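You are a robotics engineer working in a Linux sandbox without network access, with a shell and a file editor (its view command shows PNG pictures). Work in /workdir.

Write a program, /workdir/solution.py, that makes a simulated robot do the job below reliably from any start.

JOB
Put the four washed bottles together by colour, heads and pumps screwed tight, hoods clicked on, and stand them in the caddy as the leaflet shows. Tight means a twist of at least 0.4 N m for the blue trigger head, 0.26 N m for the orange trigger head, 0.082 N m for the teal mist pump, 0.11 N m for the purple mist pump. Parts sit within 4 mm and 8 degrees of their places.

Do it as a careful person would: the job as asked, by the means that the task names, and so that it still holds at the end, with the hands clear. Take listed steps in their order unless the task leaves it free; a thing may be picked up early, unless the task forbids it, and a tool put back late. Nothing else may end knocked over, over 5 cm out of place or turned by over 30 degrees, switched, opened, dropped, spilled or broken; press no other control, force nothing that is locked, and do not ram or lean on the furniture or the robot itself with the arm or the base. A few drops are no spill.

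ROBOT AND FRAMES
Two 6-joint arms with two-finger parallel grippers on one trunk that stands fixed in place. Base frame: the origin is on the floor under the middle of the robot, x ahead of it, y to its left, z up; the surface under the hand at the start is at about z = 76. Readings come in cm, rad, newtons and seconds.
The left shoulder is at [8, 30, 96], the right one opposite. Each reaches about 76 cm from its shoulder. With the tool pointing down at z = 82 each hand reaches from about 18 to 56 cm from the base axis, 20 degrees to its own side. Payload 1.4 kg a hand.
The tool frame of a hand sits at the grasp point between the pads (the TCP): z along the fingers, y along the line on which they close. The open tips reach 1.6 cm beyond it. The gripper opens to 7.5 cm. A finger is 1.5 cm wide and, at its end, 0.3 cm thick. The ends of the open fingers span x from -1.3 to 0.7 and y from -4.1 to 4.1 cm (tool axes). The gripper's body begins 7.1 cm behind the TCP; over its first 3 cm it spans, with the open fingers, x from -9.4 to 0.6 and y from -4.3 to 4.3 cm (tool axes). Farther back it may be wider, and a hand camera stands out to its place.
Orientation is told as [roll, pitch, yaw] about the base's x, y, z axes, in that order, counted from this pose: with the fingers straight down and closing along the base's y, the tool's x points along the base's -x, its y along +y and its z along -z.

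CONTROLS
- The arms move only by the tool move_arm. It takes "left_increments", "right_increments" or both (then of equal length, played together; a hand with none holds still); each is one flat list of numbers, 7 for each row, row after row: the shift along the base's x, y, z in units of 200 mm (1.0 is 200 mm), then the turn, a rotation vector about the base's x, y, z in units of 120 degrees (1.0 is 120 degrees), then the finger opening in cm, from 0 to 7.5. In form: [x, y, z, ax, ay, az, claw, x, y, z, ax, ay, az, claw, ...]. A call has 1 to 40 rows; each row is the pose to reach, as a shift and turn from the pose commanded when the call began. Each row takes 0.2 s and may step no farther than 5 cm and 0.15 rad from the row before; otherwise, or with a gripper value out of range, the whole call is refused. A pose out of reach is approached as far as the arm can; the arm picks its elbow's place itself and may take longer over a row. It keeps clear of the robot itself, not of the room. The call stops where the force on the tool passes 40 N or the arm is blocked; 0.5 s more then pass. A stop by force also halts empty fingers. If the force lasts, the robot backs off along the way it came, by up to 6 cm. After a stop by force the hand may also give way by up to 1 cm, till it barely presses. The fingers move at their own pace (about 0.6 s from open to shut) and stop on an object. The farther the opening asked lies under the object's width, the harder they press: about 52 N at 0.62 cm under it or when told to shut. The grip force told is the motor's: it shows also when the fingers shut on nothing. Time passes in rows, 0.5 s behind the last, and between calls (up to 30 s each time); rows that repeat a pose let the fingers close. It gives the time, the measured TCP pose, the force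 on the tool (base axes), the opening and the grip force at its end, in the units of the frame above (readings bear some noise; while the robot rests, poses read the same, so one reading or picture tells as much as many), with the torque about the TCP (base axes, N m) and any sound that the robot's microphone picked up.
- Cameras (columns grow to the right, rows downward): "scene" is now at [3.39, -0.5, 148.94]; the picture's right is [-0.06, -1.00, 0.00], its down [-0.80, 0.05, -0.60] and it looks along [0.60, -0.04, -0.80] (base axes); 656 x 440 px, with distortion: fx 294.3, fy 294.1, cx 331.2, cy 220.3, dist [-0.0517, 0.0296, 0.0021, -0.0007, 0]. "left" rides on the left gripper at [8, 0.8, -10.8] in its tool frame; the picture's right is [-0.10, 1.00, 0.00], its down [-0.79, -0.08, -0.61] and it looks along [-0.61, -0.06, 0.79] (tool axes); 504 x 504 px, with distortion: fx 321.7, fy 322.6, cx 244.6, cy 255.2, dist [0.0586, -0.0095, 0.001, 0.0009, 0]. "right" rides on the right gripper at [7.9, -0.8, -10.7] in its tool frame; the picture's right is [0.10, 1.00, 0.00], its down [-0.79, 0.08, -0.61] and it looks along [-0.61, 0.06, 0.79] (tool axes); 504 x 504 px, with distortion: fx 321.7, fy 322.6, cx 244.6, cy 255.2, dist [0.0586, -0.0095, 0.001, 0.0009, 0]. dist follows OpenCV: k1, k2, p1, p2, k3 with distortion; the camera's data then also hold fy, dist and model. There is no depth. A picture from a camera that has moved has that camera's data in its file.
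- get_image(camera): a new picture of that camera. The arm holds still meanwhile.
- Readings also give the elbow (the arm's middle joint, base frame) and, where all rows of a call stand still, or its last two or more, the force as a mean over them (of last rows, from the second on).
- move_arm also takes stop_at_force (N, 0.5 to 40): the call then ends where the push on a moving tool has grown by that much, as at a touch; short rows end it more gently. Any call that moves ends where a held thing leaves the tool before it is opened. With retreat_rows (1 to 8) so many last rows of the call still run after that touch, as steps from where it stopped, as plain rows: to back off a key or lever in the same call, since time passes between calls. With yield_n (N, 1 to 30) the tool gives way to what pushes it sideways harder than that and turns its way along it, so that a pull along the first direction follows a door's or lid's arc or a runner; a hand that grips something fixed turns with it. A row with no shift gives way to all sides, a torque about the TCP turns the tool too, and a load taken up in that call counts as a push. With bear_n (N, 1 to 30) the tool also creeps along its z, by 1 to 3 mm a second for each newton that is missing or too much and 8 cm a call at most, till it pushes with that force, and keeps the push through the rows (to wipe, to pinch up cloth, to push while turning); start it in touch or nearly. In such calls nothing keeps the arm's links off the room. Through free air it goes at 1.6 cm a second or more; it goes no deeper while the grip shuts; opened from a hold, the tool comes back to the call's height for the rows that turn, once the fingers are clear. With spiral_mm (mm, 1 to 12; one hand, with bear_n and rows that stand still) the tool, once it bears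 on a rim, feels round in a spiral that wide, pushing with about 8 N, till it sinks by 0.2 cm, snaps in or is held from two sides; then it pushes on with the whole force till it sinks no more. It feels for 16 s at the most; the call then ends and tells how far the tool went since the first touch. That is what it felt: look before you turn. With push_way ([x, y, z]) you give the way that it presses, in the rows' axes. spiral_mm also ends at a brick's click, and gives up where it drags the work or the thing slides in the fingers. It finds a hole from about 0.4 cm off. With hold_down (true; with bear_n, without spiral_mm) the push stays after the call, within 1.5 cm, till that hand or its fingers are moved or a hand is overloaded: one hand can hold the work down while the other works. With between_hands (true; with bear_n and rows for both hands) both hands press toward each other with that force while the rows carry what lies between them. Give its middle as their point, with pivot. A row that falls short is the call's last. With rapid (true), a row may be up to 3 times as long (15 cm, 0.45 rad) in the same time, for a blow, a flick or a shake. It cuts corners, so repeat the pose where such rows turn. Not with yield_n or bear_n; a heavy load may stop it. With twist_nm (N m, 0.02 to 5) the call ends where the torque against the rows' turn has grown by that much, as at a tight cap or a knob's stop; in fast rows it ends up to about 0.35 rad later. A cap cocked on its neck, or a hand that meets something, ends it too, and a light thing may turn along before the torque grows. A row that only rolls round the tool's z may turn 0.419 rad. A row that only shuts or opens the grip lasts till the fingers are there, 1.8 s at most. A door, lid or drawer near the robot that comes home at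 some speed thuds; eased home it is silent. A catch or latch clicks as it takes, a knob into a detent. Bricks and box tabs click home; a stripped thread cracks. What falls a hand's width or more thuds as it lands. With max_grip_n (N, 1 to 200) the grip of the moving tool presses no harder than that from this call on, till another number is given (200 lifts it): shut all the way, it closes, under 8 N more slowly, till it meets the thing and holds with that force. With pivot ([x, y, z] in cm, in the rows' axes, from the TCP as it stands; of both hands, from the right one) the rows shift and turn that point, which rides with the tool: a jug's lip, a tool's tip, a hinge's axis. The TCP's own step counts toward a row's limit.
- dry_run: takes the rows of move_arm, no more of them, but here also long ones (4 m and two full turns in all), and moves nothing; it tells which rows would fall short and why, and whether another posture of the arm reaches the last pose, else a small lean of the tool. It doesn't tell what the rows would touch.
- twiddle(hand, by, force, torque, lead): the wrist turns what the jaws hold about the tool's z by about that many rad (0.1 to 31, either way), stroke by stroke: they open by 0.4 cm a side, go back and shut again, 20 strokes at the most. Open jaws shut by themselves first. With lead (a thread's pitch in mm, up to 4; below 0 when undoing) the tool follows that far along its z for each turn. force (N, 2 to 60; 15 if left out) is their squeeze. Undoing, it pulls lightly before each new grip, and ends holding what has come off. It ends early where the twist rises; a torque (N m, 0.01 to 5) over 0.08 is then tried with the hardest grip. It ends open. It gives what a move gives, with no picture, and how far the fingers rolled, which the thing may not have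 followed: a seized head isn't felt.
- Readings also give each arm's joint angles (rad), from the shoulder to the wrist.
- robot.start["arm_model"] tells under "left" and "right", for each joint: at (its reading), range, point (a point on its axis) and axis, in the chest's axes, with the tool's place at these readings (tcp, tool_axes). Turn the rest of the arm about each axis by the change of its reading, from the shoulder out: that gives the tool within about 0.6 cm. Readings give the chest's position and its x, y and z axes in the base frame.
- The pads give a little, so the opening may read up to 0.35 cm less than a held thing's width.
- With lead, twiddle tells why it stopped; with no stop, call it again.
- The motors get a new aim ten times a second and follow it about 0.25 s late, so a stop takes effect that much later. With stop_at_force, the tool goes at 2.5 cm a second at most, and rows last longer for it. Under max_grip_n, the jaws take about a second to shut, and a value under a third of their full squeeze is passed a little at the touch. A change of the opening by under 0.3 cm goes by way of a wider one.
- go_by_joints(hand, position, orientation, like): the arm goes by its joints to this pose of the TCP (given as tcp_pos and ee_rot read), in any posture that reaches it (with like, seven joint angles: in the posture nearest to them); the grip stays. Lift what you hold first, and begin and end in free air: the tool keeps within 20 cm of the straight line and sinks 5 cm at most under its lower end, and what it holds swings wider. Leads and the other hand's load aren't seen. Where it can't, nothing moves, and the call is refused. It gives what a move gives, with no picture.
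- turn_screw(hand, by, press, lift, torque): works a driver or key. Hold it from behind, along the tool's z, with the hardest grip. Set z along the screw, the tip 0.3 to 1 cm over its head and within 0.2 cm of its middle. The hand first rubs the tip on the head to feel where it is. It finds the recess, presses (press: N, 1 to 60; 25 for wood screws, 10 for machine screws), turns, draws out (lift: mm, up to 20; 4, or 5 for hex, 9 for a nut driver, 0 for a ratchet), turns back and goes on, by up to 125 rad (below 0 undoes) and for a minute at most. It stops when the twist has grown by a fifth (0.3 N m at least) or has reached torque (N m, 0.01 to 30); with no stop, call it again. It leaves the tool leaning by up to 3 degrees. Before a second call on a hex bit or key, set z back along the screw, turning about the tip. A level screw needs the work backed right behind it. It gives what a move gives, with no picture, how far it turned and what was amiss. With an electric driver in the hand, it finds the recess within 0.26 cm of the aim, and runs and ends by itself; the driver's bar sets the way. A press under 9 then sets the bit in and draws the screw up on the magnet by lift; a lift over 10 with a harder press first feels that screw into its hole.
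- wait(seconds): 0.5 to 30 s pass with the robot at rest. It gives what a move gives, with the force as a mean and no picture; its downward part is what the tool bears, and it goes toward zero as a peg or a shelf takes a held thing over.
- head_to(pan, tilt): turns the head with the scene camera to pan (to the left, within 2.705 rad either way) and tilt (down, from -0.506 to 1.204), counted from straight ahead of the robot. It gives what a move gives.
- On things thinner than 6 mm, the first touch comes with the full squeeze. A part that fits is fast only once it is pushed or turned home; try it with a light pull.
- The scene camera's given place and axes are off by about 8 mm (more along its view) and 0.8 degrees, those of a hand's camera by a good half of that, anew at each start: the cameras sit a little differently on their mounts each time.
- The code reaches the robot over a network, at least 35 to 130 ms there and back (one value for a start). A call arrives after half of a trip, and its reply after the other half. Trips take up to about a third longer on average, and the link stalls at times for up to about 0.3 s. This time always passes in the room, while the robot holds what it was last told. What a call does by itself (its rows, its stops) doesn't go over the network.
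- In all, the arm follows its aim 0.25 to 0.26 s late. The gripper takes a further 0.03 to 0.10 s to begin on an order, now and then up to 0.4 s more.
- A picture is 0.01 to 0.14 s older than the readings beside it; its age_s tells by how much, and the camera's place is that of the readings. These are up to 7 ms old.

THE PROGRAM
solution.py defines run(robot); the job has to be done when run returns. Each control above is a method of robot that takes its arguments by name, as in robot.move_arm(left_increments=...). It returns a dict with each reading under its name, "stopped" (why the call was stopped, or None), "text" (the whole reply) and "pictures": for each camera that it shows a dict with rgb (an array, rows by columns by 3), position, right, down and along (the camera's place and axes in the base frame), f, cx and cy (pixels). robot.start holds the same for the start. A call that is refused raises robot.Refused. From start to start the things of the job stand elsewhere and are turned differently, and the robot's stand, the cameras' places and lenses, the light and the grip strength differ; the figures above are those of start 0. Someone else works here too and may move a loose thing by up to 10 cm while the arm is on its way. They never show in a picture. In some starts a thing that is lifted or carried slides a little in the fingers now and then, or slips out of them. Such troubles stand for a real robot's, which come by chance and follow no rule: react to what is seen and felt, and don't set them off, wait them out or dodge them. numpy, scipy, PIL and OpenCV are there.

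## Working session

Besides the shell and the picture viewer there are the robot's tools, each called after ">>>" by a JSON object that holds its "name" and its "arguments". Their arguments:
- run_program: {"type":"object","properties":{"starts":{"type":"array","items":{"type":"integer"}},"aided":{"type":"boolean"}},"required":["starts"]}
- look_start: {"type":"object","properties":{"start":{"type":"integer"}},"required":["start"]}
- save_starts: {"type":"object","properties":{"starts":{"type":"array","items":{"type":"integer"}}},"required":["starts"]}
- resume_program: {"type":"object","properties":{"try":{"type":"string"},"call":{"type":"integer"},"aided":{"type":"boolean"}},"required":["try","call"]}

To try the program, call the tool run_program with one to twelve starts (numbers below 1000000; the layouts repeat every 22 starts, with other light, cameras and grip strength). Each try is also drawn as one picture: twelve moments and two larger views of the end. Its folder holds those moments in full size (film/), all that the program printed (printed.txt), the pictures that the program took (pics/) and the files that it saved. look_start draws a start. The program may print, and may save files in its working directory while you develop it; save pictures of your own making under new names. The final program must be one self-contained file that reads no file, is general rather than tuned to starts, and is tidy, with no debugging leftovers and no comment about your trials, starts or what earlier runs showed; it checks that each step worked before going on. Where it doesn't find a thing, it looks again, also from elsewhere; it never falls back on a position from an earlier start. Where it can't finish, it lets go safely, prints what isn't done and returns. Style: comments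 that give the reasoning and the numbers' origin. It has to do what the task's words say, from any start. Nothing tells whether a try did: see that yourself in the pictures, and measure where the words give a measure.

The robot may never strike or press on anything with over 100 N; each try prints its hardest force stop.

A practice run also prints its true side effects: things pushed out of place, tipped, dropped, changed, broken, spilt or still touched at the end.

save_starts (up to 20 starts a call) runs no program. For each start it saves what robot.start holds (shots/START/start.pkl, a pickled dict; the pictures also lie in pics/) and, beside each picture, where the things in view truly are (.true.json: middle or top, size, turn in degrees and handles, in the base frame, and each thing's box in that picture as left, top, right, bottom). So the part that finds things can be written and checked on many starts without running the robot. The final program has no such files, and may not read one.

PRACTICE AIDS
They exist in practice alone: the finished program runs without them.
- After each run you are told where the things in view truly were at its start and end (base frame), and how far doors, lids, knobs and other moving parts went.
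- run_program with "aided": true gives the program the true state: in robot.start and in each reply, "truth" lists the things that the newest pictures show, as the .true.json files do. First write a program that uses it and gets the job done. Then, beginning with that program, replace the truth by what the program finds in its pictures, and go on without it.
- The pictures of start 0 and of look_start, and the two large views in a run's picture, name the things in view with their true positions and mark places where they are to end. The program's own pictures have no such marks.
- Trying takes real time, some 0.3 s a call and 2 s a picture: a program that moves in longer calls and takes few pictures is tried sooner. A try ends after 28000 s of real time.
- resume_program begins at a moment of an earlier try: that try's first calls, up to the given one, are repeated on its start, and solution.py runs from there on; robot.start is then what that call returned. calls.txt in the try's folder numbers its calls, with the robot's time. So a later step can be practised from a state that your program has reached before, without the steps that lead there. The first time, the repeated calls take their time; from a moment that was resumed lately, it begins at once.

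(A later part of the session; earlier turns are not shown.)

```bash
cd /workdir; ls; wc -l src/*.py; cat solution.py
```

```text
dev
final.py
final_028.py
pics
runs
shots
solution.py
src
src_bak1
src_bak2
src_bak3
src_bak4
src_bak5
start0
v
   263 src/a_geom.py
    58 src/b_arm.py
   155 src/c_models.py
   227 src/d_view.py
    62 src/e_calib.py
   283 src/f_cell.py
   530 src/g_plan.py
   334 src/g_sight.py
   223 src/g_track.py
   211 src/h_hands.py
   428 src/i_shift.py
   280 src/j_screw.py
   181 src/k_job.py
  3235 total
import sys
sys.path.insert(0,'/workdir/dev')
from hooks import *
CAP.update(t=2900,fails=10)
if START==81: jams(dict(purple=2,blue=2,orange=1)); swivels(2)
run=main(lib.run)
```

```bash
cd /workdir; cat src/j_screw.py
```

```text
# ---------------------------------------------------------------------------------------------
# Screwing. A bottle on the mat just spins along, and beside the upper hand there is no room for
# a second one down there. So one stroke on the mat starts the thread, and the rest is done in
# the air, with the other hand round the bottle.
# ---------------------------------------------------------------------------------------------

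TIGHT = {'blue': 0.4, 'orange': 0.26, 'teal': 0.082, 'purple': 0.11}  # N m, from the job
AIR_STROKE = 2.4
THREAD = {'pump': 450 * DEG, 'head': 530 * DEG}  # the turn from where a thread takes to its seat


def on_neck(closure, bottle):
    """Whether a collar rests on a bottle's neck or on its lip, with the tube inside. Nothing else
    holds it up there, so it counts even if the bottle has slid a little since it was seen."""
    T = inv(bottle.pose) @ closure.pose
    return bottle.standing and norm(T[:2, 3]) < 2 and -0.8 < T[2, 3] - LOOSE[closure.kinds[0]] < 1.2 and T[2, 2] > 0.93


def seated(closure, bottle):
    """A collar that is caught on the lip stands 0.75 to 0.85 cm higher than one that is over the neck."""
    return (inv(bottle.pose) @ closure.pose)[2, 3] < LOOSE[closure.kinds[0]] + 0.42


def seat(cell, arm, bottle):
    """Lowers a held collar over the neck, in which the tube already is. It has some 1.5 mm of play;
    if it lands on the lip, it hops round in a ring. Sliding would only rock the light bottle."""
    closure = arm.held
    for hop in np.vstack([0 * UP, ring(0.2, 0, sides=3), -ring(0.2, 0, sides=3), ring(0.38, 0, sides=8)]):
        upright = swing(closure.pose[:3, 2], bottle.pose[:3, 2]) @ closure.pose[:3, :3]
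        T = pose(at(bottle.pose, LOOSE[closure.kinds[0]] * UP) + hop, upright) @ inv(arm.grip)
        cell.settle(arm, shifted(T, 1.15 * UP), 0.08, arm.grip[:3, 3])
        creep(cell, arm, shifted(T, 0.3 * UP))
        touch_down(cell, arm, 4)
        cell.note('text', 'SEAT', hop, (inv(bottle.pose) @ closure.pose)[:3, 3])
        if seated(closure, bottle):
            return
        cell.line(arm, shifted(arm.pose, 0.5 * UP))
    raise Failed(f'the {closure} does not go over its neck')


def insert(cell, closure, bottle):
    """Feeds a pump's or head's tube into the neck till the collar rests on it, and starts the thread."""
    kind, (_, neck, lip) = closure.kinds[0], BODIES[bottle.colour]
    drop = lip + 0.6 + TUBE[kind] - LOOSE[kind]  # the tube's tip 0.6 over the lip
    arm, goal = fetch_for(cell, closure, bottle, LOOSE[kind], drop, twisting=2)
    if prod(cell, arm):
        return
    goal = inv(bottle.pose) @ goal
    bring(cell, arm, bottle.pose @ goal, drop, bottle, exactly=True)
    for height in (drop - 2.5, 1.4):
        creep(cell, arm, shifted(bottle.pose @ goal @ inv(arm.grip), height * UP))
        sight(cell, arm, bottle)
        axis = inv(bottle.pose) @ closure.pose
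        if norm(at(axis, (lip - axis[2, 3]) * UP)[:2]) > neck:
            raise Failed(f'the tube of the {closure} missed the neck')
    seat(cell, arm, bottle)
    start_thread(cell, closure, bottle)


def turn(cell, arm, by, speed=1.0, **options):
    """Turns what is held clockwise about its own axis."""
    angles = np.linspace(0, by, int(abs(by) / 0.05) + 2)[1:]
    return cell.follow(arm, arm.posture(arm.held.pose @ spin(2, -angles) @ inv(arm.grip)), speed, **options)


def rolled(arm, since):
    return norm(rotvec(arm.pose[:3, :3] @ since[:3, :3].T))


def turning_room(arm, thing, tool, obstacles):
    """How far back and how far on an arm can turn a standing thing with that grasp."""
    found = []
    for way in (-1, 1):
        q = arm.posture(thing.pose @ spin(2, -way * np.arange(1, 44) * 0.1) @ tool)
        free = (leeway(q) > 0.1) & (clearance(arm, q, 3.0, obstacles) > 0.4)
        found.append(0.1 * np.argmin(np.r_[free, False]))
    return found


def twisting_pick(cell, thing, bottle):
    """A grasp from straight above that can turn a pump or head through the longest stroke, or None."""
    # The collar sinks as it is screwed on, so the fingertips keep that much farther off the shoulder.
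    others = cell.scenery(thing, bottle)
    obstacles, found = others + [(bottle.shape, shifted(bottle.pose, 0.6 * UP))] * (thing is not bottle), []
    for arm in cell.free_arms():
        grasps = Grasps(thing.shape, thing.pose, 3000, Goal(thing.pose, 3, from_above=True))
        grasps.keep(grasps.twists)
        for pick in find_picks(arm, thing.shape, thing.pose, 3, obstacles, grasps)[:12]:
            back, on = turning_room(arm, thing, pick.tool, others)
            found.append((pick.merit + 3 * min(back + on, MAT_STROKE) + 0.3 * on, pick))
    return max(found, key=lambda f: f[0], default=(0, None))[1]


def mat_stroke(cell, arm, bottle, way, force):
    """Turns a held pump or head on (way 1) or off (-1) while it presses its bottle on the mat. A short
    lift then shows whether the bottle hangs from it; if so, the two are one thing from here on."""
    closure, kind = arm.held, arm.held.kinds[0]
    back, on = turning_room(arm, closure, inv(arm.grip), cell.scenery(closure, bottle))[::way]
    back, arm.refuge = min(back, max(MAT_STROKE - on, 0)), None  # from here on the bottle may hang from it
    # The collar is to start square on its neck, so it is set upright once the wrist has turned.
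    upright = pose(closure.pose[:3, 3], swing(closure.pose[:3, 2], UP) @ closure.pose[:3, :3]) @ spin(2, way * back)
    turn(cell, arm, -way * back)
    see_held(cell, arm, look(cell, arm))
    cell.settle(arm, upright @ inv(arm.grip), 0.12, arm.grip[:3, 3])
    touch_down(cell, arm, 5)
    bottle.turned += way * min(back + on, MAT_STROKE)
    turn(cell, arm, way * min(back + on, MAT_STROKE), bear_n=force, push_way=[0, 0, -1])
    down, standing = arm.pose, closure.pose @ pose(-LOOSE[kind] * UP)
    creep(cell, arm, shifted(down, 3 * UP))
    view, supports = cell.hand_view(arm), []
    see_held(cell, arm, view)
    for bottle.pose in (closure.pose @ pose(-STARTED[kind] * UP), standing):
        level(bottle)
        cover = without_spin(bottle, spread(0.15, 0.7))
        supports.append(Fit([view], [(bottle.shape, bottle.pose)], bottle.middle, cover, in_the_way(cell, bottle), 3).support)
    cell.note('text', 'hanging, standing', supports)
    if supports[0] < max(supports[1], 0.7):
        arm.refuge = shifted(down, (TUBE[kind] + 1.5) * UP)
        see_resting(cell, arm, bottle, view)
        return False
    bottle.kinds += (kind,)
    cell.things.remove(closure)
    arm.held, arm.grip = bottle, arm.grip @ pose(-STARTED[kind] * UP)
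    arm.locate()
    return True


def start_thread(cell, closure, bottle):
    """Turns a pump or head that sits on its neck till the bottle hangs from it."""
    arm, depth, obstacles = cell.holder(closure), TUBE[closure.kinds[0]] + 1, cell.scenery(closure, bottle)
    if arm and not (arm.pick.twists and sum(turning_room(arm, closure, inv(arm.grip), obstacles)) > 2.8):
        if not seated(closure, bottle):
            seat(cell, arm, bottle)
        return let_go(cell, arm)
    if not arm:
        pick = twisting_pick(cell, closure, bottle)
        if not pick:  # the bottle has to move first, and for that the closure comes off again
            pick = find_transfer(cell, closure, depth, stopovers(cell, closure))
            if not pick:
                raise Failed(f'no hand reaches the {closure}')
            bottle.stationed = False
            return take(cell, closure, pick)
        grasp(cell, closure, pick)
        arm = pick.arm
    if arm.refuge is None:
        arm.refuge = shifted(arm.pose, (depth + 0.5) * UP)
    park(cell, cell.other(arm))
    see_held(cell, arm, look(cell, arm))
    bottle.jams, bottle.turned = 0, 0.0
    for force in (10, 14, 18):
        if not seated(closure, bottle):
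            seat(cell, arm, bottle)
        if mat_stroke(cell, arm, bottle, 1, force):
            return
    raise Failed(f'the thread of the {closure} does not take')


def unscrew(cell, bottle):
    """Undoes a thread that keeps jamming, and starts it anew."""
    pick = twisting_pick(cell, bottle, bottle) if bottle.standing and not cell.holder(bottle) else None
    if not pick:
        return restation(cell, bottle)
    grasp(cell, bottle, pick)
    arm, closure = pick.arm, Thing(bottle.colour, bottle.kinds[1])
    cell.things.append(closure)
    bottle.kinds, bottle.stationed, closure.missing = bottle.kinds[:1], True, False
    arm.held, arm.grip = closure, arm.grip @ pose(STARTED[closure.kinds[0]] * UP)
    arm.locate()
    if mat_stroke(cell, arm, bottle, -1, 16):
        raise Failed(f'the {closure} does not come off')
    start_thread(cell, closure, bottle)


def find_meeting(cell, arm):
    """A pose in the air for the held bottle, at the start of a stroke, and a Pick for the other
    hand, such that both hands have room all through the stroke. That hand comes a little from
    below, which it can when the bottle's bottom is swung toward it and away from the robot."""
    other, shape, count = cell.other(arm), arm.held.shape, 20000
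    places = RNG.uniform([28, -15, 84], [50, 15, 98], (count, 3))
    tilts = RNG.normal([-30 * SIDE[arm.hand], -15, 0], [12, 10, 0], (count, 3)) * DEG
    T = unrolled(arm, arm.base @ pose(places, rot(tilts)), arm.grip)
    sweep = spin(2, np.linspace(AIR_STROKE, -AIR_STROKE, 7) / 2) @ inv(arm.grip)
    ease = leeway(arm.posture(T[:, None] @ sweep[::2])).min(1)
    T, ease = T[np.argsort(-ease)[:count // 2]], -np.sort(-ease)[:count // 2]
    grasps = Grasps(shape, pose(99 * UP), 30000, handles=['body'])
    height, lean = grasps.tool[:, 2, 3], np.arccos(-grasps.tool[:, 2, 2])
    grasps.keep((height > 2.2) & (height < (3.3 if shape.round else 4.5)) & (lean > (95 if shape.round else 80) * DEG)
                & (grasps.merit > grasps.merit.max() - 0.2))
    if not shape.round:  # trigger and nozzle sweep round 4.6 cm from the axis, and need 2 cm more
        x, y, z = np.moveaxis(hand_points(other.hand, grasps.tool, grasps.width)[0], -1, 0)
        grasps.keep(np.hypot((np.hypot(x, y) - 4.6).clip(0), (SEAT['head'] - z).clip(0)).min(1) > 2)
    i, k = RNG.integers(len(T), size=60000), RNG.integers(len(grasps.tool), size=60000)
    tools = T[i] @ grasps.tool[k]
    ease = np.minimum(ease[i], np.minimum(*(leeway(other.posture(backed(tools, back))) for back in (0, 7))))
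    obstacles, best = cell.scenery(), (0.8, None)
    merits = 2 * np.minimum(ease, 0.35) + T[i, 2, 2] - 0.02 * peril(at(T[i], shape.centre))
    for j in np.argsort(-merits - RNG.uniform(0, 0.1, len(i)))[:300]:
        holding = other.posture(np.array([backed(tools[j], back) for back in (0, 3.5, 7)]))
        turning = arm.posture(T[i[j]] @ sweep)
        gap = min(clearance(other, holding, FULL_OPEN, obstacles + arm.shapes(turning[0])).min(),
                  clearance(arm, turning, arm.opening, obstacles + other.shapes(holding[0], FULL_OPEN)).min(),
                  gaps(carry(T[i[j]], shape.skin(0.7)), obstacles, 2).min())
        best = (gap, j) if ease[j] > 0.1 and gap > best[0] else best
        if best[0] > 1.7:
            break
    if best[1] is None:
        raise Failed('no room for both hands at the bottle')
    pick = Pick(other, grasps, k[best[1]], 0, 0)
    pick.tool, pick.opening = spin(2, -AIR_STROKE / 2) @ pick.tool, FULL_OPEN
    return T[i[best[1]]] @ spin(2, AIR_STROKE / 2), pick


def tighten(cell, bottle):
    """Screws a started pump or head home while the other hand holds the bottle."""
    arm = cell.holder(bottle)
    if not (arm and arm.pick.twists):
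        pick = twisting_pick(cell, bottle, bottle) if bottle.standing and not arm else None
        if not pick:
            return restation(cell, bottle)
        take(cell, bottle, pick)
        arm = pick.arm
    other = cell.other(arm)
    start, pick = find_meeting(cell, arm)
    park(cell, other)
    cell.jaws(other, FULL_OPEN)
    travel(cell, arm, arm.posture(start @ inv(arm.grip)))
    see_held(cell, arm, cell.hand_view(arm))
    travel(cell, other, other.posture(backed(bottle.pose @ pick.tool, 6.5)))
    start, view = arm.pose, cell.hand_view(other)
    doubt = spread(0.2, 1) + other.doubt(other.q, bottle.middle) + arm.doubt(arm.q, bottle.middle)
    if not refit(cell, bottle, [view], 2 * doubt, 4):
        raise Failed(f'the {other.hand} hand does not see the {bottle}')
    other.pick, other.refuge = pick, other.pose
    come_in(cell, other, bottle.pose @ pick.tool)
    screw_home(cell, arm, start, pick.width)
    # An early stop is something in the way or a cocked collar, unless it comes again, from another
    # pose, farther on than a cocked one would turn.
    if bottle.turned > (MAT_STROKE + 1.5 if bottle.jams else 0.85 * THREAD[bottle.kinds[1]]):
        bottle.tight = True
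        arm.grip = arm.grip @ pose((STARTED[bottle.kinds[1]] - SEAT[bottle.kinds[1]]) * UP)
    else:
        print(f'the thread of the {bottle} stops too early')
        back = min(rolled(arm, start), 1.2)
        bottle.jams, bottle.turned = bottle.jams + 1, bottle.turned - back
        turn(cell, arm, -back, 0.5)
    retreat(cell, other)
    park(cell, other)


def screw_home(cell, arm, start, width):
    """The twist rises over the thread's last 30 degrees and then meets a hard stop. It is read to
    some 0.1 N m, so the aim lies well above what the job asks. The holding hand grips only so hard
    that it slips at a little more (at 0.47 times force times width), which spares the thread."""
    other = cell.other(arm)
    aim = 1.5 * TIGHT[arm.held.colour] + 0.2
    for _ in range(8):
        cell.jaws(other, 0, (aim + 0.25) / (0.47 * width / 100))
        if abs(other.opening - width + 0.1) > 0.4:
            raise Failed(f'the {other.hand} hand missed the {arm.held}')
        done, careful, reached = 0.0, 0, 0
        while done < AIR_STROKE - 0.1:
            before = arm.pose
            if careful:
                stopped = turn(cell, arm, 0.05)
            else:
                stopped = turn(cell, arm, AIR_STROKE - done, 0.7, twist_nm=0.22)
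            done += max(rolled(arm, before), 0.04)
            arm.held.turned += rolled(arm, before)
            twist = (arm.torque - other.torque) @ arm.held.pose[:3, 2] / 2
            cell.note('text', f'twist {twist:.2f} done {done:.2f}')
            careful = 3 if stopped or twist > 0.2 else max(careful - 1, 0)
            reached = reached + 1 if twist > aim else 0
            if reached == 2:
                return
        cell.jaws(other, FULL_OPEN)
        turn(cell, arm, -rolled(arm, start))
        cell.settle(arm, start, 0.15, at(arm.grip, 3 * UP))
    raise Failed(f'the {arm.held} does not come tight')
```

```bash
cd /workdir; cat src/k_job.py
```

```text
# ---------------------------------------------------------------------------------------------
# The job
# ---------------------------------------------------------------------------------------------

def press(cell, arm, bottle, forces):
    """A hood snaps on at 8 to 10 N."""
    for force in forces:
        if not bottle.clicked:
            touch_down(cell, arm, force)


def on_pump(hood, bottle):
    off = at(inv(bottle.pose), hood.middle) - HOOD_SEAT * UP - hood.shape.centre
    return bottle.standing and norm(off[:2]) < 0.6 and abs(off[2]) < 0.9


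def put_hood(cell, hood, bottle):
    """Sets a hood over its pump and, if it is held from straight above, presses it on."""
    arm = cell.holder(hood)
    if arm or not on_pump(hood, bottle):  # one that slips out on its way down may land there by itself
        arm, goal = fetch_for(cell, hood, bottle, HOOD_SEAT, 2.5, twisting=4)
        T = bring(cell, arm, goal, 2.5, bottle, exactly=not arm.pick.twists)
        creep(cell, arm, shifted(T, 1.0 * UP))
        cell.settle(arm, shifted(T, 0.8 * UP))
        press(cell, arm, bottle, (6, 12, 16) if arm.pick.twists else (3,))
        if not (bottle.clicked or on_pump(hood, bottle)):
            raise Failed(f'the {hood} does not go over its pump')
    bottle.kinds += ('hood',)
    cell.things.remove(hood)
    if arm:
        arm.held, arm.grip = bottle, inv(arm.pose) @ bottle.pose
        let_go(cell, arm)


def click_hood(cell, bottle):
    """A hood that is held a little askew does not snap, or pops off again. Let go, it rights itself
    under the fingertips."""
    tools, opening, found = turned(pose((bottle.shape.high[2] + FINGERTIP) * UP) @ TOOL_DOWN), np.full(24, 0.8), []
    for arm in cell.arms.values() if bottle.standing and not cell.holder(bottle) else ():
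        T = bottle.pose @ tools
        leeways, gap = reachable(arm, T, opening, 3), room(arm, T, opening, opening, 0, standing_by(cell, arm, bottle))
        usable = np.flatnonzero((leeways > 0.08) & (gap > 0.3))
        found += [(comfort(arm, T[i], leeways[i], gap[i]), arm, tools[i]) for i in usable]
    if not found:
        return restation(cell, bottle)
    _, arm, tool = max(found, key=lambda f: f[0])
    approach(cell, arm, bottle, lambda: bottle.pose @ tool, opening[0])
    come_in(cell, arm, backed(bottle.pose @ tool, 0.7))
    press(cell, arm, bottle, (6, 12, 16, 20))
    retreat(cell, arm)
    if not bottle.clicked:
        raise Failed(f'the hood of the {bottle} does not click on')


def place_in_caddy(bottle):
    """The leaflet shows both nozzles pointing to the left."""
    return pose([0, HOLES[bottle.colour][0], CADDY_FLOOR]) @ spin(2, np.pi / 2)


def stowed(bottle):
    """The job allows 4 mm and 8 degrees. A hole leaves its bottle only 1 mm of play, so one that
    looks down in it is in its place; the nozzle's turn is seen to about 2 degrees."""
    T = inv(place_in_caddy(bottle)) @ bottle.pose
    return norm(T[:3, 3]) < 0.6 and T[2, 2] > np.cos(5 * DEG) and (bottle.round or T[0, 0] > np.cos(5 * DEG))


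def stow(cell, bottle):
    T, depth = place_in_caddy(bottle), CADDY_TOP - CADDY_FLOOR
    arm, goal = fetch(cell, bottle, Goal(turned(T) if bottle.round else T, depth + 0.6))
    T = bring(cell, arm, goal, depth + 0.6, exactly=True)
    cell.line(arm, shifted(T, 0.3 * UP), stop_at_force=12)
    touch_down(cell, arm, 4)
    if bottle.pose[2, 3] > CADDY_FLOOR + depth / 3:  # caught on the hole's rim
        cell.move(arm, [[0] * 6] * 4, bear_n=10, push_way=[0, 0, -1], spiral_mm=4)
        cell.note('text', 'SPIRAL', bottle.pose[:3, 3])
        touch_down(cell, arm, 4)
    sight(cell, arm, None)
    if bottle.pose[2, 3] > CADDY_FLOOR + depth / 3:
        raise Failed(f'the {bottle} does not go into its hole')
    let_go(cell, arm)
    if not cell.other(arm).parked:
        see_resting(cell, cell.other(arm), bottle, look(cell, cell.other(arm)))
    if not stowed(bottle):
        raise Failed(f'the {bottle} does not stand right in the caddy')


def next_step(cell, colour):
    """What is to be done next for one colour: a description, the function and its things."""
    bottle, closure, hood = (cell.part(colour, kind) for kind in ('body', CLOSURE[colour], 'hood'))
    for thing in filter(None, (bottle, closure, hood)):
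        if thing.missing:
            return f'find the {thing}', give_up, thing
    if closure:
        return f'screw the {closure} on', start_thread if on_neck(closure, bottle) else insert, closure, bottle
    if bottle.jams > 1 and not bottle.tight:
        return f'undo the jammed thread of the {bottle}', unscrew, bottle
    if not bottle.tight:
        return f'tighten the {colour} {CLOSURE[colour]}', tighten, bottle
    if hood:
        return f'put the {hood} on', put_hood, hood, bottle
    if 'hood' in bottle.kinds and not bottle.clicked:
        return f'click the {colour} hood on', click_hood, bottle
    if cell.holder(bottle) or not stowed(bottle):
        return f'stand the {bottle} in the caddy', stow, bottle


def give_up(_, thing):
    raise Failed(f'the {thing} is nowhere to be seen')


def get_ready(cell):
    """Raises the hands out of the head's view, and finds the furniture and the hand cameras' places."""
    for arm in cell.arms.values():
        cell.line(arm, shifted(arm.pose, max(0, 97.5 - arm.pose[2, 3]) * UP), 1)
        cell.follow(arm, densely([arm.q, PARKED]))
    for pan, tilt in ((None, None), (0, 0.9), (-0.3, 0.9), (0.3, 0.9), (0, 0.65)):
        if pan is not None:
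            cell.read(cell.robot.head_to(pan=pan, tilt=tilt))
        if cell.find_kit():
            break
    else:
        raise Failed('the caddy is nowhere to be seen')
    for arm in cell.arms.values():
        any(cell.find_fingers(arm) for _ in range(3))


def work(cell):
    """Takes the colours in the leaflet's order, pumps before heads. After three failures with one
    it goes on to the others and comes back, since one thing may lie in another's way."""
    failures, in_a_row, checked = dict.fromkeys(CLOSURE, 0), 0, False
    while True:
        left = [colour for colour in CLOSURE if failures[colour] < 12 and next_step(cell, colour)]
        if checked and not left:
            return
        colour = min(left, key=lambda c: failures[c] // 3, default=None)
        try:
            for arm in cell.arms.values():
                retreat(cell, arm) if in_a_row else None
                if arm.snagged:
                    unload(cell, arm)
                if arm.held and (arm.held.colour != colour or in_a_row > 1):
                    set_aside(cell, arm)
            if colour:
                find_missing(cell, colour)
                what, step, *things = next_step(cell, colour) or (None, None)
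                cell.note('text', 'STEP', what)
                step and step(cell, *things)
            else:
                look_over(cell)
            in_a_row, checked = 0, not colour
        except SETBACKS as reason:
            print(f'{reason}; trying again')
            cell.note('failed', reason)
            in_a_row += 1
            for c in [colour] if colour else failures:
                failures[c] += 3 if any(t.colour == c and t.searches for t in cell.things) else 1
            checked = in_a_row > 40


def look_over(cell):
    """A last look at the caddy, with the hands clear afterwards."""
    view = look_at(cell, cell.free_arms(), area((-3, 3), (-13, 13)) + 6 * UP, 30)
    for bottle in cell.things if view else ():
        if not bottle.missing and stowed(bottle):
            level(bottle)
            bottle.missing = not refit(cell, bottle, [view], resting(bottle, 0.15, 3), least=0.55)
    park(cell, *cell.arms.values())


def run(robot):
    cell = Cell(robot)
    try:
        get_ready(cell)
        survey(cell, cell.things, overview(cell))
        work(cell)
    except SETBACKS as reason:
        print(reason)
    undone = [step[0] for step in (next_step(cell, colour) for colour in CLOSURE) if step]
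    print('Not done: ' + ', '.join(undone) if undone else 'All four bottles stand finished in the caddy.')
```

```bash
cd /workdir; cat dev/f.sh; bash dev/f.sh runs/032_start88 520 625 200
```

```text
#!/bin/bash
# f.sh RUNDIR from to [width]
sed -n "$2,$3p" /workdir/runs/$1/log.txt | grep -v "pic \|kit [lr]\|CHECKP\|   cpu\|base n" | sed -E "s/  +/ /g; s/\{'max_grip_n': 200\}//; s/'push_way': \[0, 0, -1\]//" | if [ -z "$TQ" ]; then sed -E 's/ T\[[^]]*\]//'; else cat; fi | cut -c1-${4:-170}sed: can't read /workdir/runs/runs/032_start88/log.txt: No such file or directory
```

```bash
cd /workdir; cat src/h_hands.py src/g_track.py
```

```text
# ---------------------------------------------------------------------------------------------
# Taking a thing and setting it down. A picture before each touch and after each grasp puts the
# thing's pose right as that hand sees it, so that what is left of the arm's error cancels.
# ---------------------------------------------------------------------------------------------

def creep(cell, arm, T, force=20, partly=False):
    """A straight move among things. Joint friction alone reads as up to 15 N."""
    stopped = cell.line(arm, T, partly=partly, stop_at_force=force)
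    if stopped:
        raise Failed(f'the {arm.hand} hand met something: {stopped}')


def touch_down(cell, arm, force):
    """Sinks till the hand presses down with that force."""
    cell.move(arm, [[0] * 6] * 4, bear_n=force, push_way=[0, 0, -1])


def approach(cell, arm, thing, where, opening):
    """Brings the hand to BACK short of the pose that where() gives. It looks from farther off
    first, in case someone has moved the thing to where the hand is going."""
    park(cell, cell.other(arm))
    hovers = arm.posture(np.array([shifted(backed(where(), back), rise * UP)
                                   for back, rise in ((10, 4), (12, 1), (7, 5), (9, 0), (4, 4), (BACK, 0))]))
    gap = [clearance(arm, hovers, jaws, surroundings(cell, arm), arm.load) for jaws in (opening, arm.opening)]
    if np.min(gap, 0).max() < 0.8 and not arm.held:
        cell.jaws(arm, opening)
        gap.pop()
    travel(cell, arm, hovers[np.argmax(np.where(leeway(hovers) > 0.04, np.min(gap, 0).clip(max=0.8), -9))])
    if not arm.held:
        cell.jaws(arm, opening)
    see_resting(cell, arm, thing, look(cell, arm))
    travel(cell, arm, arm.posture(backed(where(), BACK)))
    arm.refuge, view = arm.pose, look(cell, arm)
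    see_resting(cell, arm, thing, view)
    if arm.held:
        see_held(cell, arm, view)


def come_in(cell, arm, T):
    """The joints' friction is the same all along a straight way, so the hand settles on the way in."""
    cell.line(arm, backed(T, BACK - 1))
    cell.line(arm, backed(T, 2.4))
    cell.settle(arm, backed(T, 2.4))
    creep(cell, arm, T)
    cell.settle(arm, T, 0.12)


def grasp(cell, thing, pick):
    arm = pick.arm
    cell.note('pick', thing, pick)
    approach(cell, arm, thing, lambda: thing.pose @ pick.tool, pick.opening)
    T = thing.pose @ pick.tool
    if room(arm, T[None], np.array([pick.opening]), np.array([pick.width]), 0, cell.scenery(thing))[0] < 0:
        raise Failed(f'the {thing} lies otherwise than it seemed')
    arm.pick = pick
    come_in(cell, arm, T)
    # Shutting centres the thing between the pads.
    grip = inv(arm.pose) @ thing.pose
    cell.jaws(arm, 0)
    thing.stationed = False
    if not max(SHUT, pick.width - 0.45) < arm.opening < pick.width + 0.25:
        thing.missing = True
        raise Failed(f'the fingers missed the {thing}')
    arm.held, arm.grip, arm.refuge = thing, pose((grip - inv(pick.tool))[:3, 3] * [1, 0, 1]) @ inv(pick.tool), None
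    arm.locate()


def take(cell, thing, pick):
    grasp(cell, thing, pick)
    creep(cell, pick.arm, shifted(pick.arm.pose, pick.lift * UP), 25, partly=pick.lift <= 3)
    see_held(cell, pick.arm, look(cell, pick.arm))


def let_go(cell, arm):
    thing, arm.held = arm.held, None
    arm.refuge = backed(arm.pose, BACK)
    cell.jaws(arm, arm.pick.opening)
    arm.pick = None
    cell.line(arm, backed(arm.pose, BACK), partly=True)
    see_resting(cell, arm, thing, look(cell, arm))


def bring(cell, arm, goal, drop, base=None, exactly=False):
    """Takes what is held to drop over the goal, which may be a place on another thing, the base.
    Returns the tool's pose for the goal itself."""
    goal, thing = inv(base.pose) @ goal if base else goal, arm.held
    foot = thing.shape.low[2] * UP  # the point that goes in first

    def place():
        return (base.pose if base else HOME) @ goal
    park(cell, cell.other(arm))
    travel(cell, arm, arm.posture(shifted(place() @ inv(arm.grip), (drop + 0.8) * UP)))
    arm.refuge = arm.pose
    for _ in range(3):
        if exactly:
            seen = sight(cell, arm, base, place() @ inv(arm.grip))
        else:
            view = look(cell, arm)
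            seen = see_held(cell, arm, view) or not base
            if base:
                see_resting(cell, arm, base, view)
        if not seen:
            raise Failed(f'the {thing} does not show in the fingers')
        error = at(place(), foot) - at(thing.pose, foot)
        cell.settle(arm, shifted(place() @ inv(arm.grip), drop * UP), 0.08 if exactly else 0.12, at(arm.grip, foot))
        if norm(error[:2]) < 1 and angle(place()[:3, 2], thing.pose[:3, 2]) < 3 * DEG:
            break
    return place() @ inv(arm.grip)


def put_down(cell, arm, goal):
    T = bring(cell, arm, goal, 3)
    creep(cell, arm, shifted(T, 0.6 * UP))
    cell.settle(arm, shifted(T, 0.5 * UP), 0.15)
    creep(cell, arm, shifted(T, 0.1 * UP))
    touch_down(cell, arm, 3)
    let_go(cell, arm)


def unload(cell, arm):
    """Lets go of something that is held in an unknown way, low over a clear part of the mat."""
    x, y, around, tilt = RNG.uniform([-11, -30, 0, 0], [9, 32, 2 * np.pi, 0.6], (1500, 4)).T
    T = pose(np.c_[x, y, 0 * x + MAT_TOP + 3.5]) @ spin(2, around) @ spin(1, tilt) @ TOOL_DOWN
    free = gaps(T[:, :3, 3], cell.scenery(), 10, False)
    T = T[np.argmax(free + 30 * np.minimum(reachable(arm, T, np.zeros(len(T)), 14), 0.15))]
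    park(cell, cell.other(arm))
    cell.line(arm, shifted(arm.pose, 6 * UP), partly=True, stop_at_force=12)
    travel(cell, arm, arm.posture(shifted(T, 14 * UP)))
    cell.line(arm, T, stop_at_force=8)
    if arm.held:
        arm.held.missing = True
    arm.held, arm.pick, arm.snagged = None, None, False
    cell.jaws(arm, 4)
    cell.line(arm, shifted(T, 14 * UP), stop_at_force=20)


def set_aside(cell, arm, goal=None):
    """Sets down what is held: where it serves the goal, else where it rests well, else anyhow."""
    def choices():
        onward = stopovers(cell, arm.held, goal)
        yield onward
        yield stopovers(cell, arm.held, onward if goal else None)
        yield stopovers(cell, arm.held)
        T, _ = on_mat(cell, arm.held, 4000, RNG.uniform([40, -180], [140, 180], (500, 2)))
        yield Goal(T, 3, -12 * abs(T[:, 2, 2]), stopover=True)
    place = next((p for p in (find_place(cell, arm, c) for c in choices()) if p is not None), None)
    if place is None:
        return unload(cell, arm)
    put_down(cell, arm, place)


def advance(cell, thing, goal):
    """The Pick that takes a thing right to the goal. If there is none yet, it moves the thing on by
    one stage and returns None."""
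    if cell.holder(thing):
        return set_aside(cell, cell.holder(thing), goal)
    inspect(cell, thing)
    pick, direct = find_route(cell, thing, goal)
    if direct:
        return pick
    if not pick:
        return work_free(cell, thing)
    take(cell, thing, pick)
    put_down(cell, pick.arm, pick.goal)


def fetch(cell, thing, goal):
    """Gets a thing into a hand that can set it at the goal. Returns that arm and the pose to use."""
    for _ in range(16):
        arm = cell.holder(thing)
        place = find_place(cell, arm, goal) if arm else None
        if place is not None:
            return arm, place
        pick = advance(cell, thing, goal)
        if pick:
            take(cell, thing, pick)
    raise Failed(f'no grasp takes the {thing} where it has to go')


def stand(cell, bottle, station):
    put_down(cell, *fetch(cell, bottle, Goal(turned(station), 3)))
    bottle.stationed = True


def restation(cell, bottle):
    """Stands a bottle that cannot be worked on where it is at the best station elsewhere."""
    poses, _, stays = stations(cell, bottle)
    stand(cell, bottle, poses[min(int(stays), len(poses) - 1)])


def fetch_for(cell, part, bottle, height, drop, **needs):
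    """Like fetch, for a part that goes on a bottle at that height. The bottle is first stood at
    the station that serves this best."""
    def over(poses, merits, count):
        return Goal(turned(poses @ pose(height * UP), count), drop, np.repeat(merits, count), **needs)
    for _ in range(20):
        poses, merits, stays = stations(cell, bottle)
        arm = cell.holder(part)
        place = find_place(cell, arm, over(poses[:1], 0, 48)) if arm and stays else None
        if place is not None:
            return arm, place
        if cell.holder(bottle) or (arm and not stays):
            stand(cell, bottle, poses[np.argmax(merits - 0.08 * norm(poses[:, :3, 3] - part.middle, axis=1))])
            continue
        pick = advance(cell, part, over(poses, merits, 24))
        if pick:
            best = norm(poses[:, :2, 3] - pick.goal[:2, 3], axis=1).argmin()
            take(cell, part, pick) if stays and best == 0 else stand(cell, bottle, poses[best])
    raise Failed(f'no grasp takes the {part} to its bottle')


# ---------------------------------------------------------------------------------------------
# Keeping track of things that have been found
# ---------------------------------------------------------------------------------------------

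def without_spin(thing, cover):
    """A round thing's turn about its own axis does not show, so a fit shall leave it alone."""
    keep = np.eye(6)
    if thing.round:
        keep[3:, 3:] -= 0.99 * np.outer(thing.pose[:3, 2], thing.pose[:3, 2])
    return keep @ cover @ keep.T


def resting(thing, shift, turn):
    """Covariance for a thing that may have moved along its support, but hardly off it."""
    if abs(thing.pose[2, 2]) > 0.995:
        return spread([shift, shift, 0.06], [0.4, 0.4, turn] if thing.kinds[0] == 'body' else [1, 1, turn])
    return spread([shift, shift, 0.15], [turn / 2, turn / 2, turn])


def level(thing):
    """What stands on mat, bench or the caddy's floor is truly upright and at that height, and what
    lies there touches it."""
    floor = CADDY_FLOOR if in_caddy(thing.pose) else ground(thing.middle)
    corners = carry(thing.pose, thing.shape.corners)
    sunk = np.max(ground(corners) - corners[:, 2])
    if thing.standing and thing.kinds[0] not in TUBE and abs(thing.pose[2, 3] - floor) < 0.6:
        thing.pose = pose([*thing.middle[:2], floor], swing(thing.pose[:3, 2], UP) @ thing.pose[:3, :3])
    elif not thing.standing and abs(sunk) < 0.5:
        thing.pose = shifted(thing.pose, sunk * UP)


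def in_view(cell, thing, view, least=30):
    return len(Trace(view, [(thing.shape, thing.pose)], thing.middle, in_the_way(cell, thing), 3).uv) > least


def refit(cell, thing, views, cover, tries=2, least=0.68):
    """Moves a thing's noted pose to where the views show it and returns that Fit, or None if they
    do not show it there."""
    parts, cover = [(thing.shape, thing.pose)], without_spin(thing, cover)
    fit = max((Fit(views, parts, thing.middle, cover, in_the_way(cell, thing), 3) for _ in range(tries)),
              key=lambda f: f.support)
    cell.note('fit', thing, views, fit)
    T = fit.move @ thing.pose
    # A label or deep shade can hide the colour, but then a long, flawless outline is proof enough.
    flawless = fit.count > 80 and fit.support > 0.92
    if fit.count > 20 and fit.support > least and (flawless or any(agreement(cell, v, thing, T) > 0.2 for v in views)):
        thing.pose, thing.missing = T, False
        return fit


def agreement(cell, view, thing, T):
    """How much of its colour a view shows where a thing at pose T has it; 1 if too little of that is
    in sight. At the right pose this is above 0.25, and nearly always above 0.5."""
    towards = at(inv(T), view.pose[:3, 3]) - thing.shape.centre
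    points, white, _ = (table[np.argmax(SIDES @ towards)] for table in looks(thing.shape))
    points = carry(T, points[~white])
    seen = view.shows(points, in_the_way(cell, thing, 0.3) + [(thing.shape, T, -0.1)])
    if seen.sum() < 8 or seen.mean() < 0.4:
        return 1.0
    return lookup(view.paint(thing.colour), view.project(points[seen])[0]).mean()


def check(cell, view):
    """Notes the things that a view shows to be gone from their places."""
    for thing in cell.things:
        if thing.pose is not None and not cell.holder(thing) and agreement(cell, view, thing, thing.pose) < 0.2:
            thing.missing = True
            cell.note('text', thing, 'MISSING')
    return view


def look(cell, arm):
    return check(cell, cell.hand_view(arm))


def see_resting(cell, arm, thing, *views):
    """Finds a thing that should rest about where it is noted; failing that, looks wider and wider.
    One view tells little about some turns, which a wide search would so leave to chance."""
    level(thing)
    if any(in_view(cell, thing, view) for view in views):
        doubt = arm.doubt(arm.q, thing.middle)
        for shift, turn, tries, least in ((0.15, 1.5, 1, 0.85), (0.3, 4, 2, 0.76), (0.7, 10, 4, 0.66)):
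            if refit(cell, thing, views, resting(thing, shift, turn) + doubt, tries, least):
                thing.inspected = least > 0.7
                return
        thing.missing = True
    if thing.missing:
        raise Failed(f'the {thing} is not where it was')


def slack(arm, slide, swivel):
    """Covariance of a held thing. Flat pads fix it sideways, but it can slide along them, swivel
    between them, and roll a little about its own axis."""
    axes, thing = np.kron(np.eye(2), arm.pose[:3, :3]), arm.held
    axes[:3, 3:] = np.cross(arm.pose[:3, :3].T, thing.middle - arm.pose[:3, 3]).T
    cover = axes @ spread([slide, 0.05, slide], [0.7, swivel, 0.7]) @ axes.T
    cover[3:, 3:] += np.outer(thing.pose[:3, 2], thing.pose[:3, 2]) * (0.6 * swivel * DEG) ** 2
    return cover


SLIPS = ((0.1, 1.5, 1, 0.86), (0.25, 5, 2, 0.78), (0.6, 14, 5, 0.68))  # slide, swivel, tries, least support


def see_held(cell, arm, view):
    """Finds a held thing in its hand's picture: near where it was, else swung far round between the
    pads. A stubby collar matches fairly well at a wrong angle, so only a good match ends the search."""
    trials = [(0, *slip) for slip in SLIPS] + [(way * far, 0.6, 14, 3, 0.8) for far in (30, 55, 80) for way in (1, -1)]
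    grip, best = arm.grip, 0
    for swung, slide, swivel, tries, least in trials if in_view(cell, arm.held, view) else ():
        arm.held.pose = arm.pose @ spin(1, swung * DEG) @ grip
        fit = best < 0.84 and refit(cell, arm.held, [view], slack(arm, slide, swivel), tries, max(least, best + 0.1))
        if fit:
            arm.grip, best = inv(arm.pose) @ arm.held.pose, fit.support
    arm.locate()
    return best > 0


def fit_base(cell, view, base, pivot):
    """Fits what a held thing is to go on or in: a bottle, or else the caddy. None if too little shows."""
    shape, T = (base.shape, base.pose) if base else (CADDY, HOME)
    blockers = [blocker for blocker in in_the_way(cell, base) if blocker[0] is not shape]
    fit = Fit([view], [(shape, T)], pivot, spread(0.2, 0.3), blockers, 3)
    cell.note('text', f'base n{fit.count} sup{fit.support:.2f}', fit.step)
    return fit if fit.count > 60 and fit.support > 0.7 else None


def sight(cell, arm, base, goal=None):
    """Finds exactly how a held thing stands to its base (see fit_base). One camera tells little
    along its line of sight, and a hand's own often does not show the base at all, so the other
    hand looks too. Given the tool's goal it goes where it sees well and is out of the way, else it
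    looks from where it is. Returns whether the held thing showed."""
    thing, other, here = arm.held, cell.other(arm), arm.q
    views = [look(cell, arm)]
    seen = see_held(cell, arm, views[0])
    if not other.parked:
        views.append(look(cell, other))
    views = [v for v in views if (in_view(cell, base, v, 70) if base else fit_base(cell, v, None, thing.middle))]
    if goal is not None and not other.held:
        low = carry(thing.pose, thing.shape.skin(1.2))
        points = np.vstack([low, low[low[:, 2] < low[:, 2].min() + 5] * [1, 1, 0] + (low[:, 2].min() - 2) * UP])
        beside = [part for T in (arm.pose, goal, backed(goal, BACK)) for part in arm.shapes(arm.posture(T), FULL_OPEN)]
        for _ in range(2 - len(views)):
            views += filter(None, [look_at(cell, [other], points, 23, views, [thing, base], beside)])
    if base and views:
        see_resting(cell, other if len(views) > 1 else arm, base, *views)
    elif base and goal is not None:  # the other hand cannot get there, so this one looks from aside
        aside = look_at(cell, [arm], carry(base.pose, base.shape.skin(1.2)), 19, without=[base])
        see_resting(cell, arm, base, *filter(None, [aside]))
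        travel(cell, arm, here)
        arm.refuge = arm.pose
        return see_held(cell, arm, look(cell, arm))
    return compare(cell, arm, base, views) or seen


def compare(cell, arm, base, views):
    """Each view is tied to the base, so that the arms' errors cancel. What it then tells of the
    held thing counts by the weight of its fit, less what the tie leaves open."""
    thing, start, pivot = arm.held, arm.held.pose, arm.held.middle
    doubt = 1.5 * arm.doubt(arm.q, pivot) + spread(0.08, 0.3)
    weight, pull, slips = np.zeros((6, 6)), np.zeros(6), []
    for view in views:
        tie = in_view(cell, thing, view) and fit_base(cell, view, base, pivot)
        if not tie:
            continue
        view.pose = inv(tie.move) @ view.pose
        sure = np.linalg.inv(np.linalg.inv(tie.weight + tie.prior) + spread(0.03, 0.2))
        for slide, swivel, tries, least in SLIPS[:2]:  # its own hand has seen any larger slip
            fit = refit(cell, thing, [view], slack(arm, slide, swivel) + doubt, tries + 1, least - 0.04)
            if fit:
                share = sure @ np.linalg.inv(sure + fit.weight)
                weight += share @ fit.weight
                pull += share @ (fit.weight + fit.prior) @ step_between(start, thing.pose, pivot)
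                thing.pose, slips = start, slips + [(slide, swivel)]
                break
    if slips:
        # Part of the difference is the arm's error, the rest lies in the grip.
        loose = slack(arm, *max(slips))
        cover = np.linalg.inv(weight + np.linalg.inv(without_spin(thing, loose + doubt)))
        seen = nudged(start, cover @ pull, pivot)
        cell.note('text', 'COMPARE', len(slips), max(slips), cover @ pull * [1, 1, 1, 57, 57, 57], np.sqrt(np.diag(cover)) * [1, 1, 1, 57, 57, 57])
        arm.learn(arm.q, seen @ inv(arm.grip), np.linalg.inv(cover + loose + spread(0.1, 1)), pivot)
        arm.grip = inv(arm.tool(arm.q)) @ seen
        arm.locate()
    return bool(slips)


def inspect(cell, thing):
    """What lies is seen from close by and from two sides before a grasp is chosen for it; a hood
    from both its ends."""
    if thing.standing or thing.inspected:
        return
    views, hood = [], thing.kinds == ('hood',)
    for way in (1, -1):
        points, side = carry(thing.pose, thing.shape.skin(1.5)), hood * way * thing.pose[:3, 2]
        views += filter(None, [look_at(cell, cell.arms.values(), points, 19, views, [thing], side=side)])
    if views and not refit(cell, thing, views, spread(0.35, 5), 3):
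        thing.missing = True
        raise Failed(f'the {thing} is not where it was')
    if hood:
        set_right_way_round(cell, thing, views)
    thing.inspected = True


def find_missing(cell, colour):
    """Looks for what is gone from its place: from the head, then round where it was, then elsewhere.
    What two searches have not found waits till it is the turn of its colour."""
    lost = [thing for thing in cell.things if thing.missing and (thing.searches < 2 or thing.colour == colour)]
    if not lost:
        return
    hints = [thing.middle for thing in lost if thing.pose is not None]
    for thing in lost:
        thing.pose = None
    cell.wary = True
    try:
        park(cell, *cell.arms.values())
        views = [check(cell, cell.scene_view())]
        for x, y, _ in hints[:2]:
            views += filter(None, [look_at(cell, cell.arms.values(), area((x - 9, x + 9), (y - 9, y + 9)), 27, views)])
    finally:
        cell.wary = False
    survey(cell, [thing for thing in cell.things if thing.missing and (thing in lost or thing.pose is not None)], views)
```

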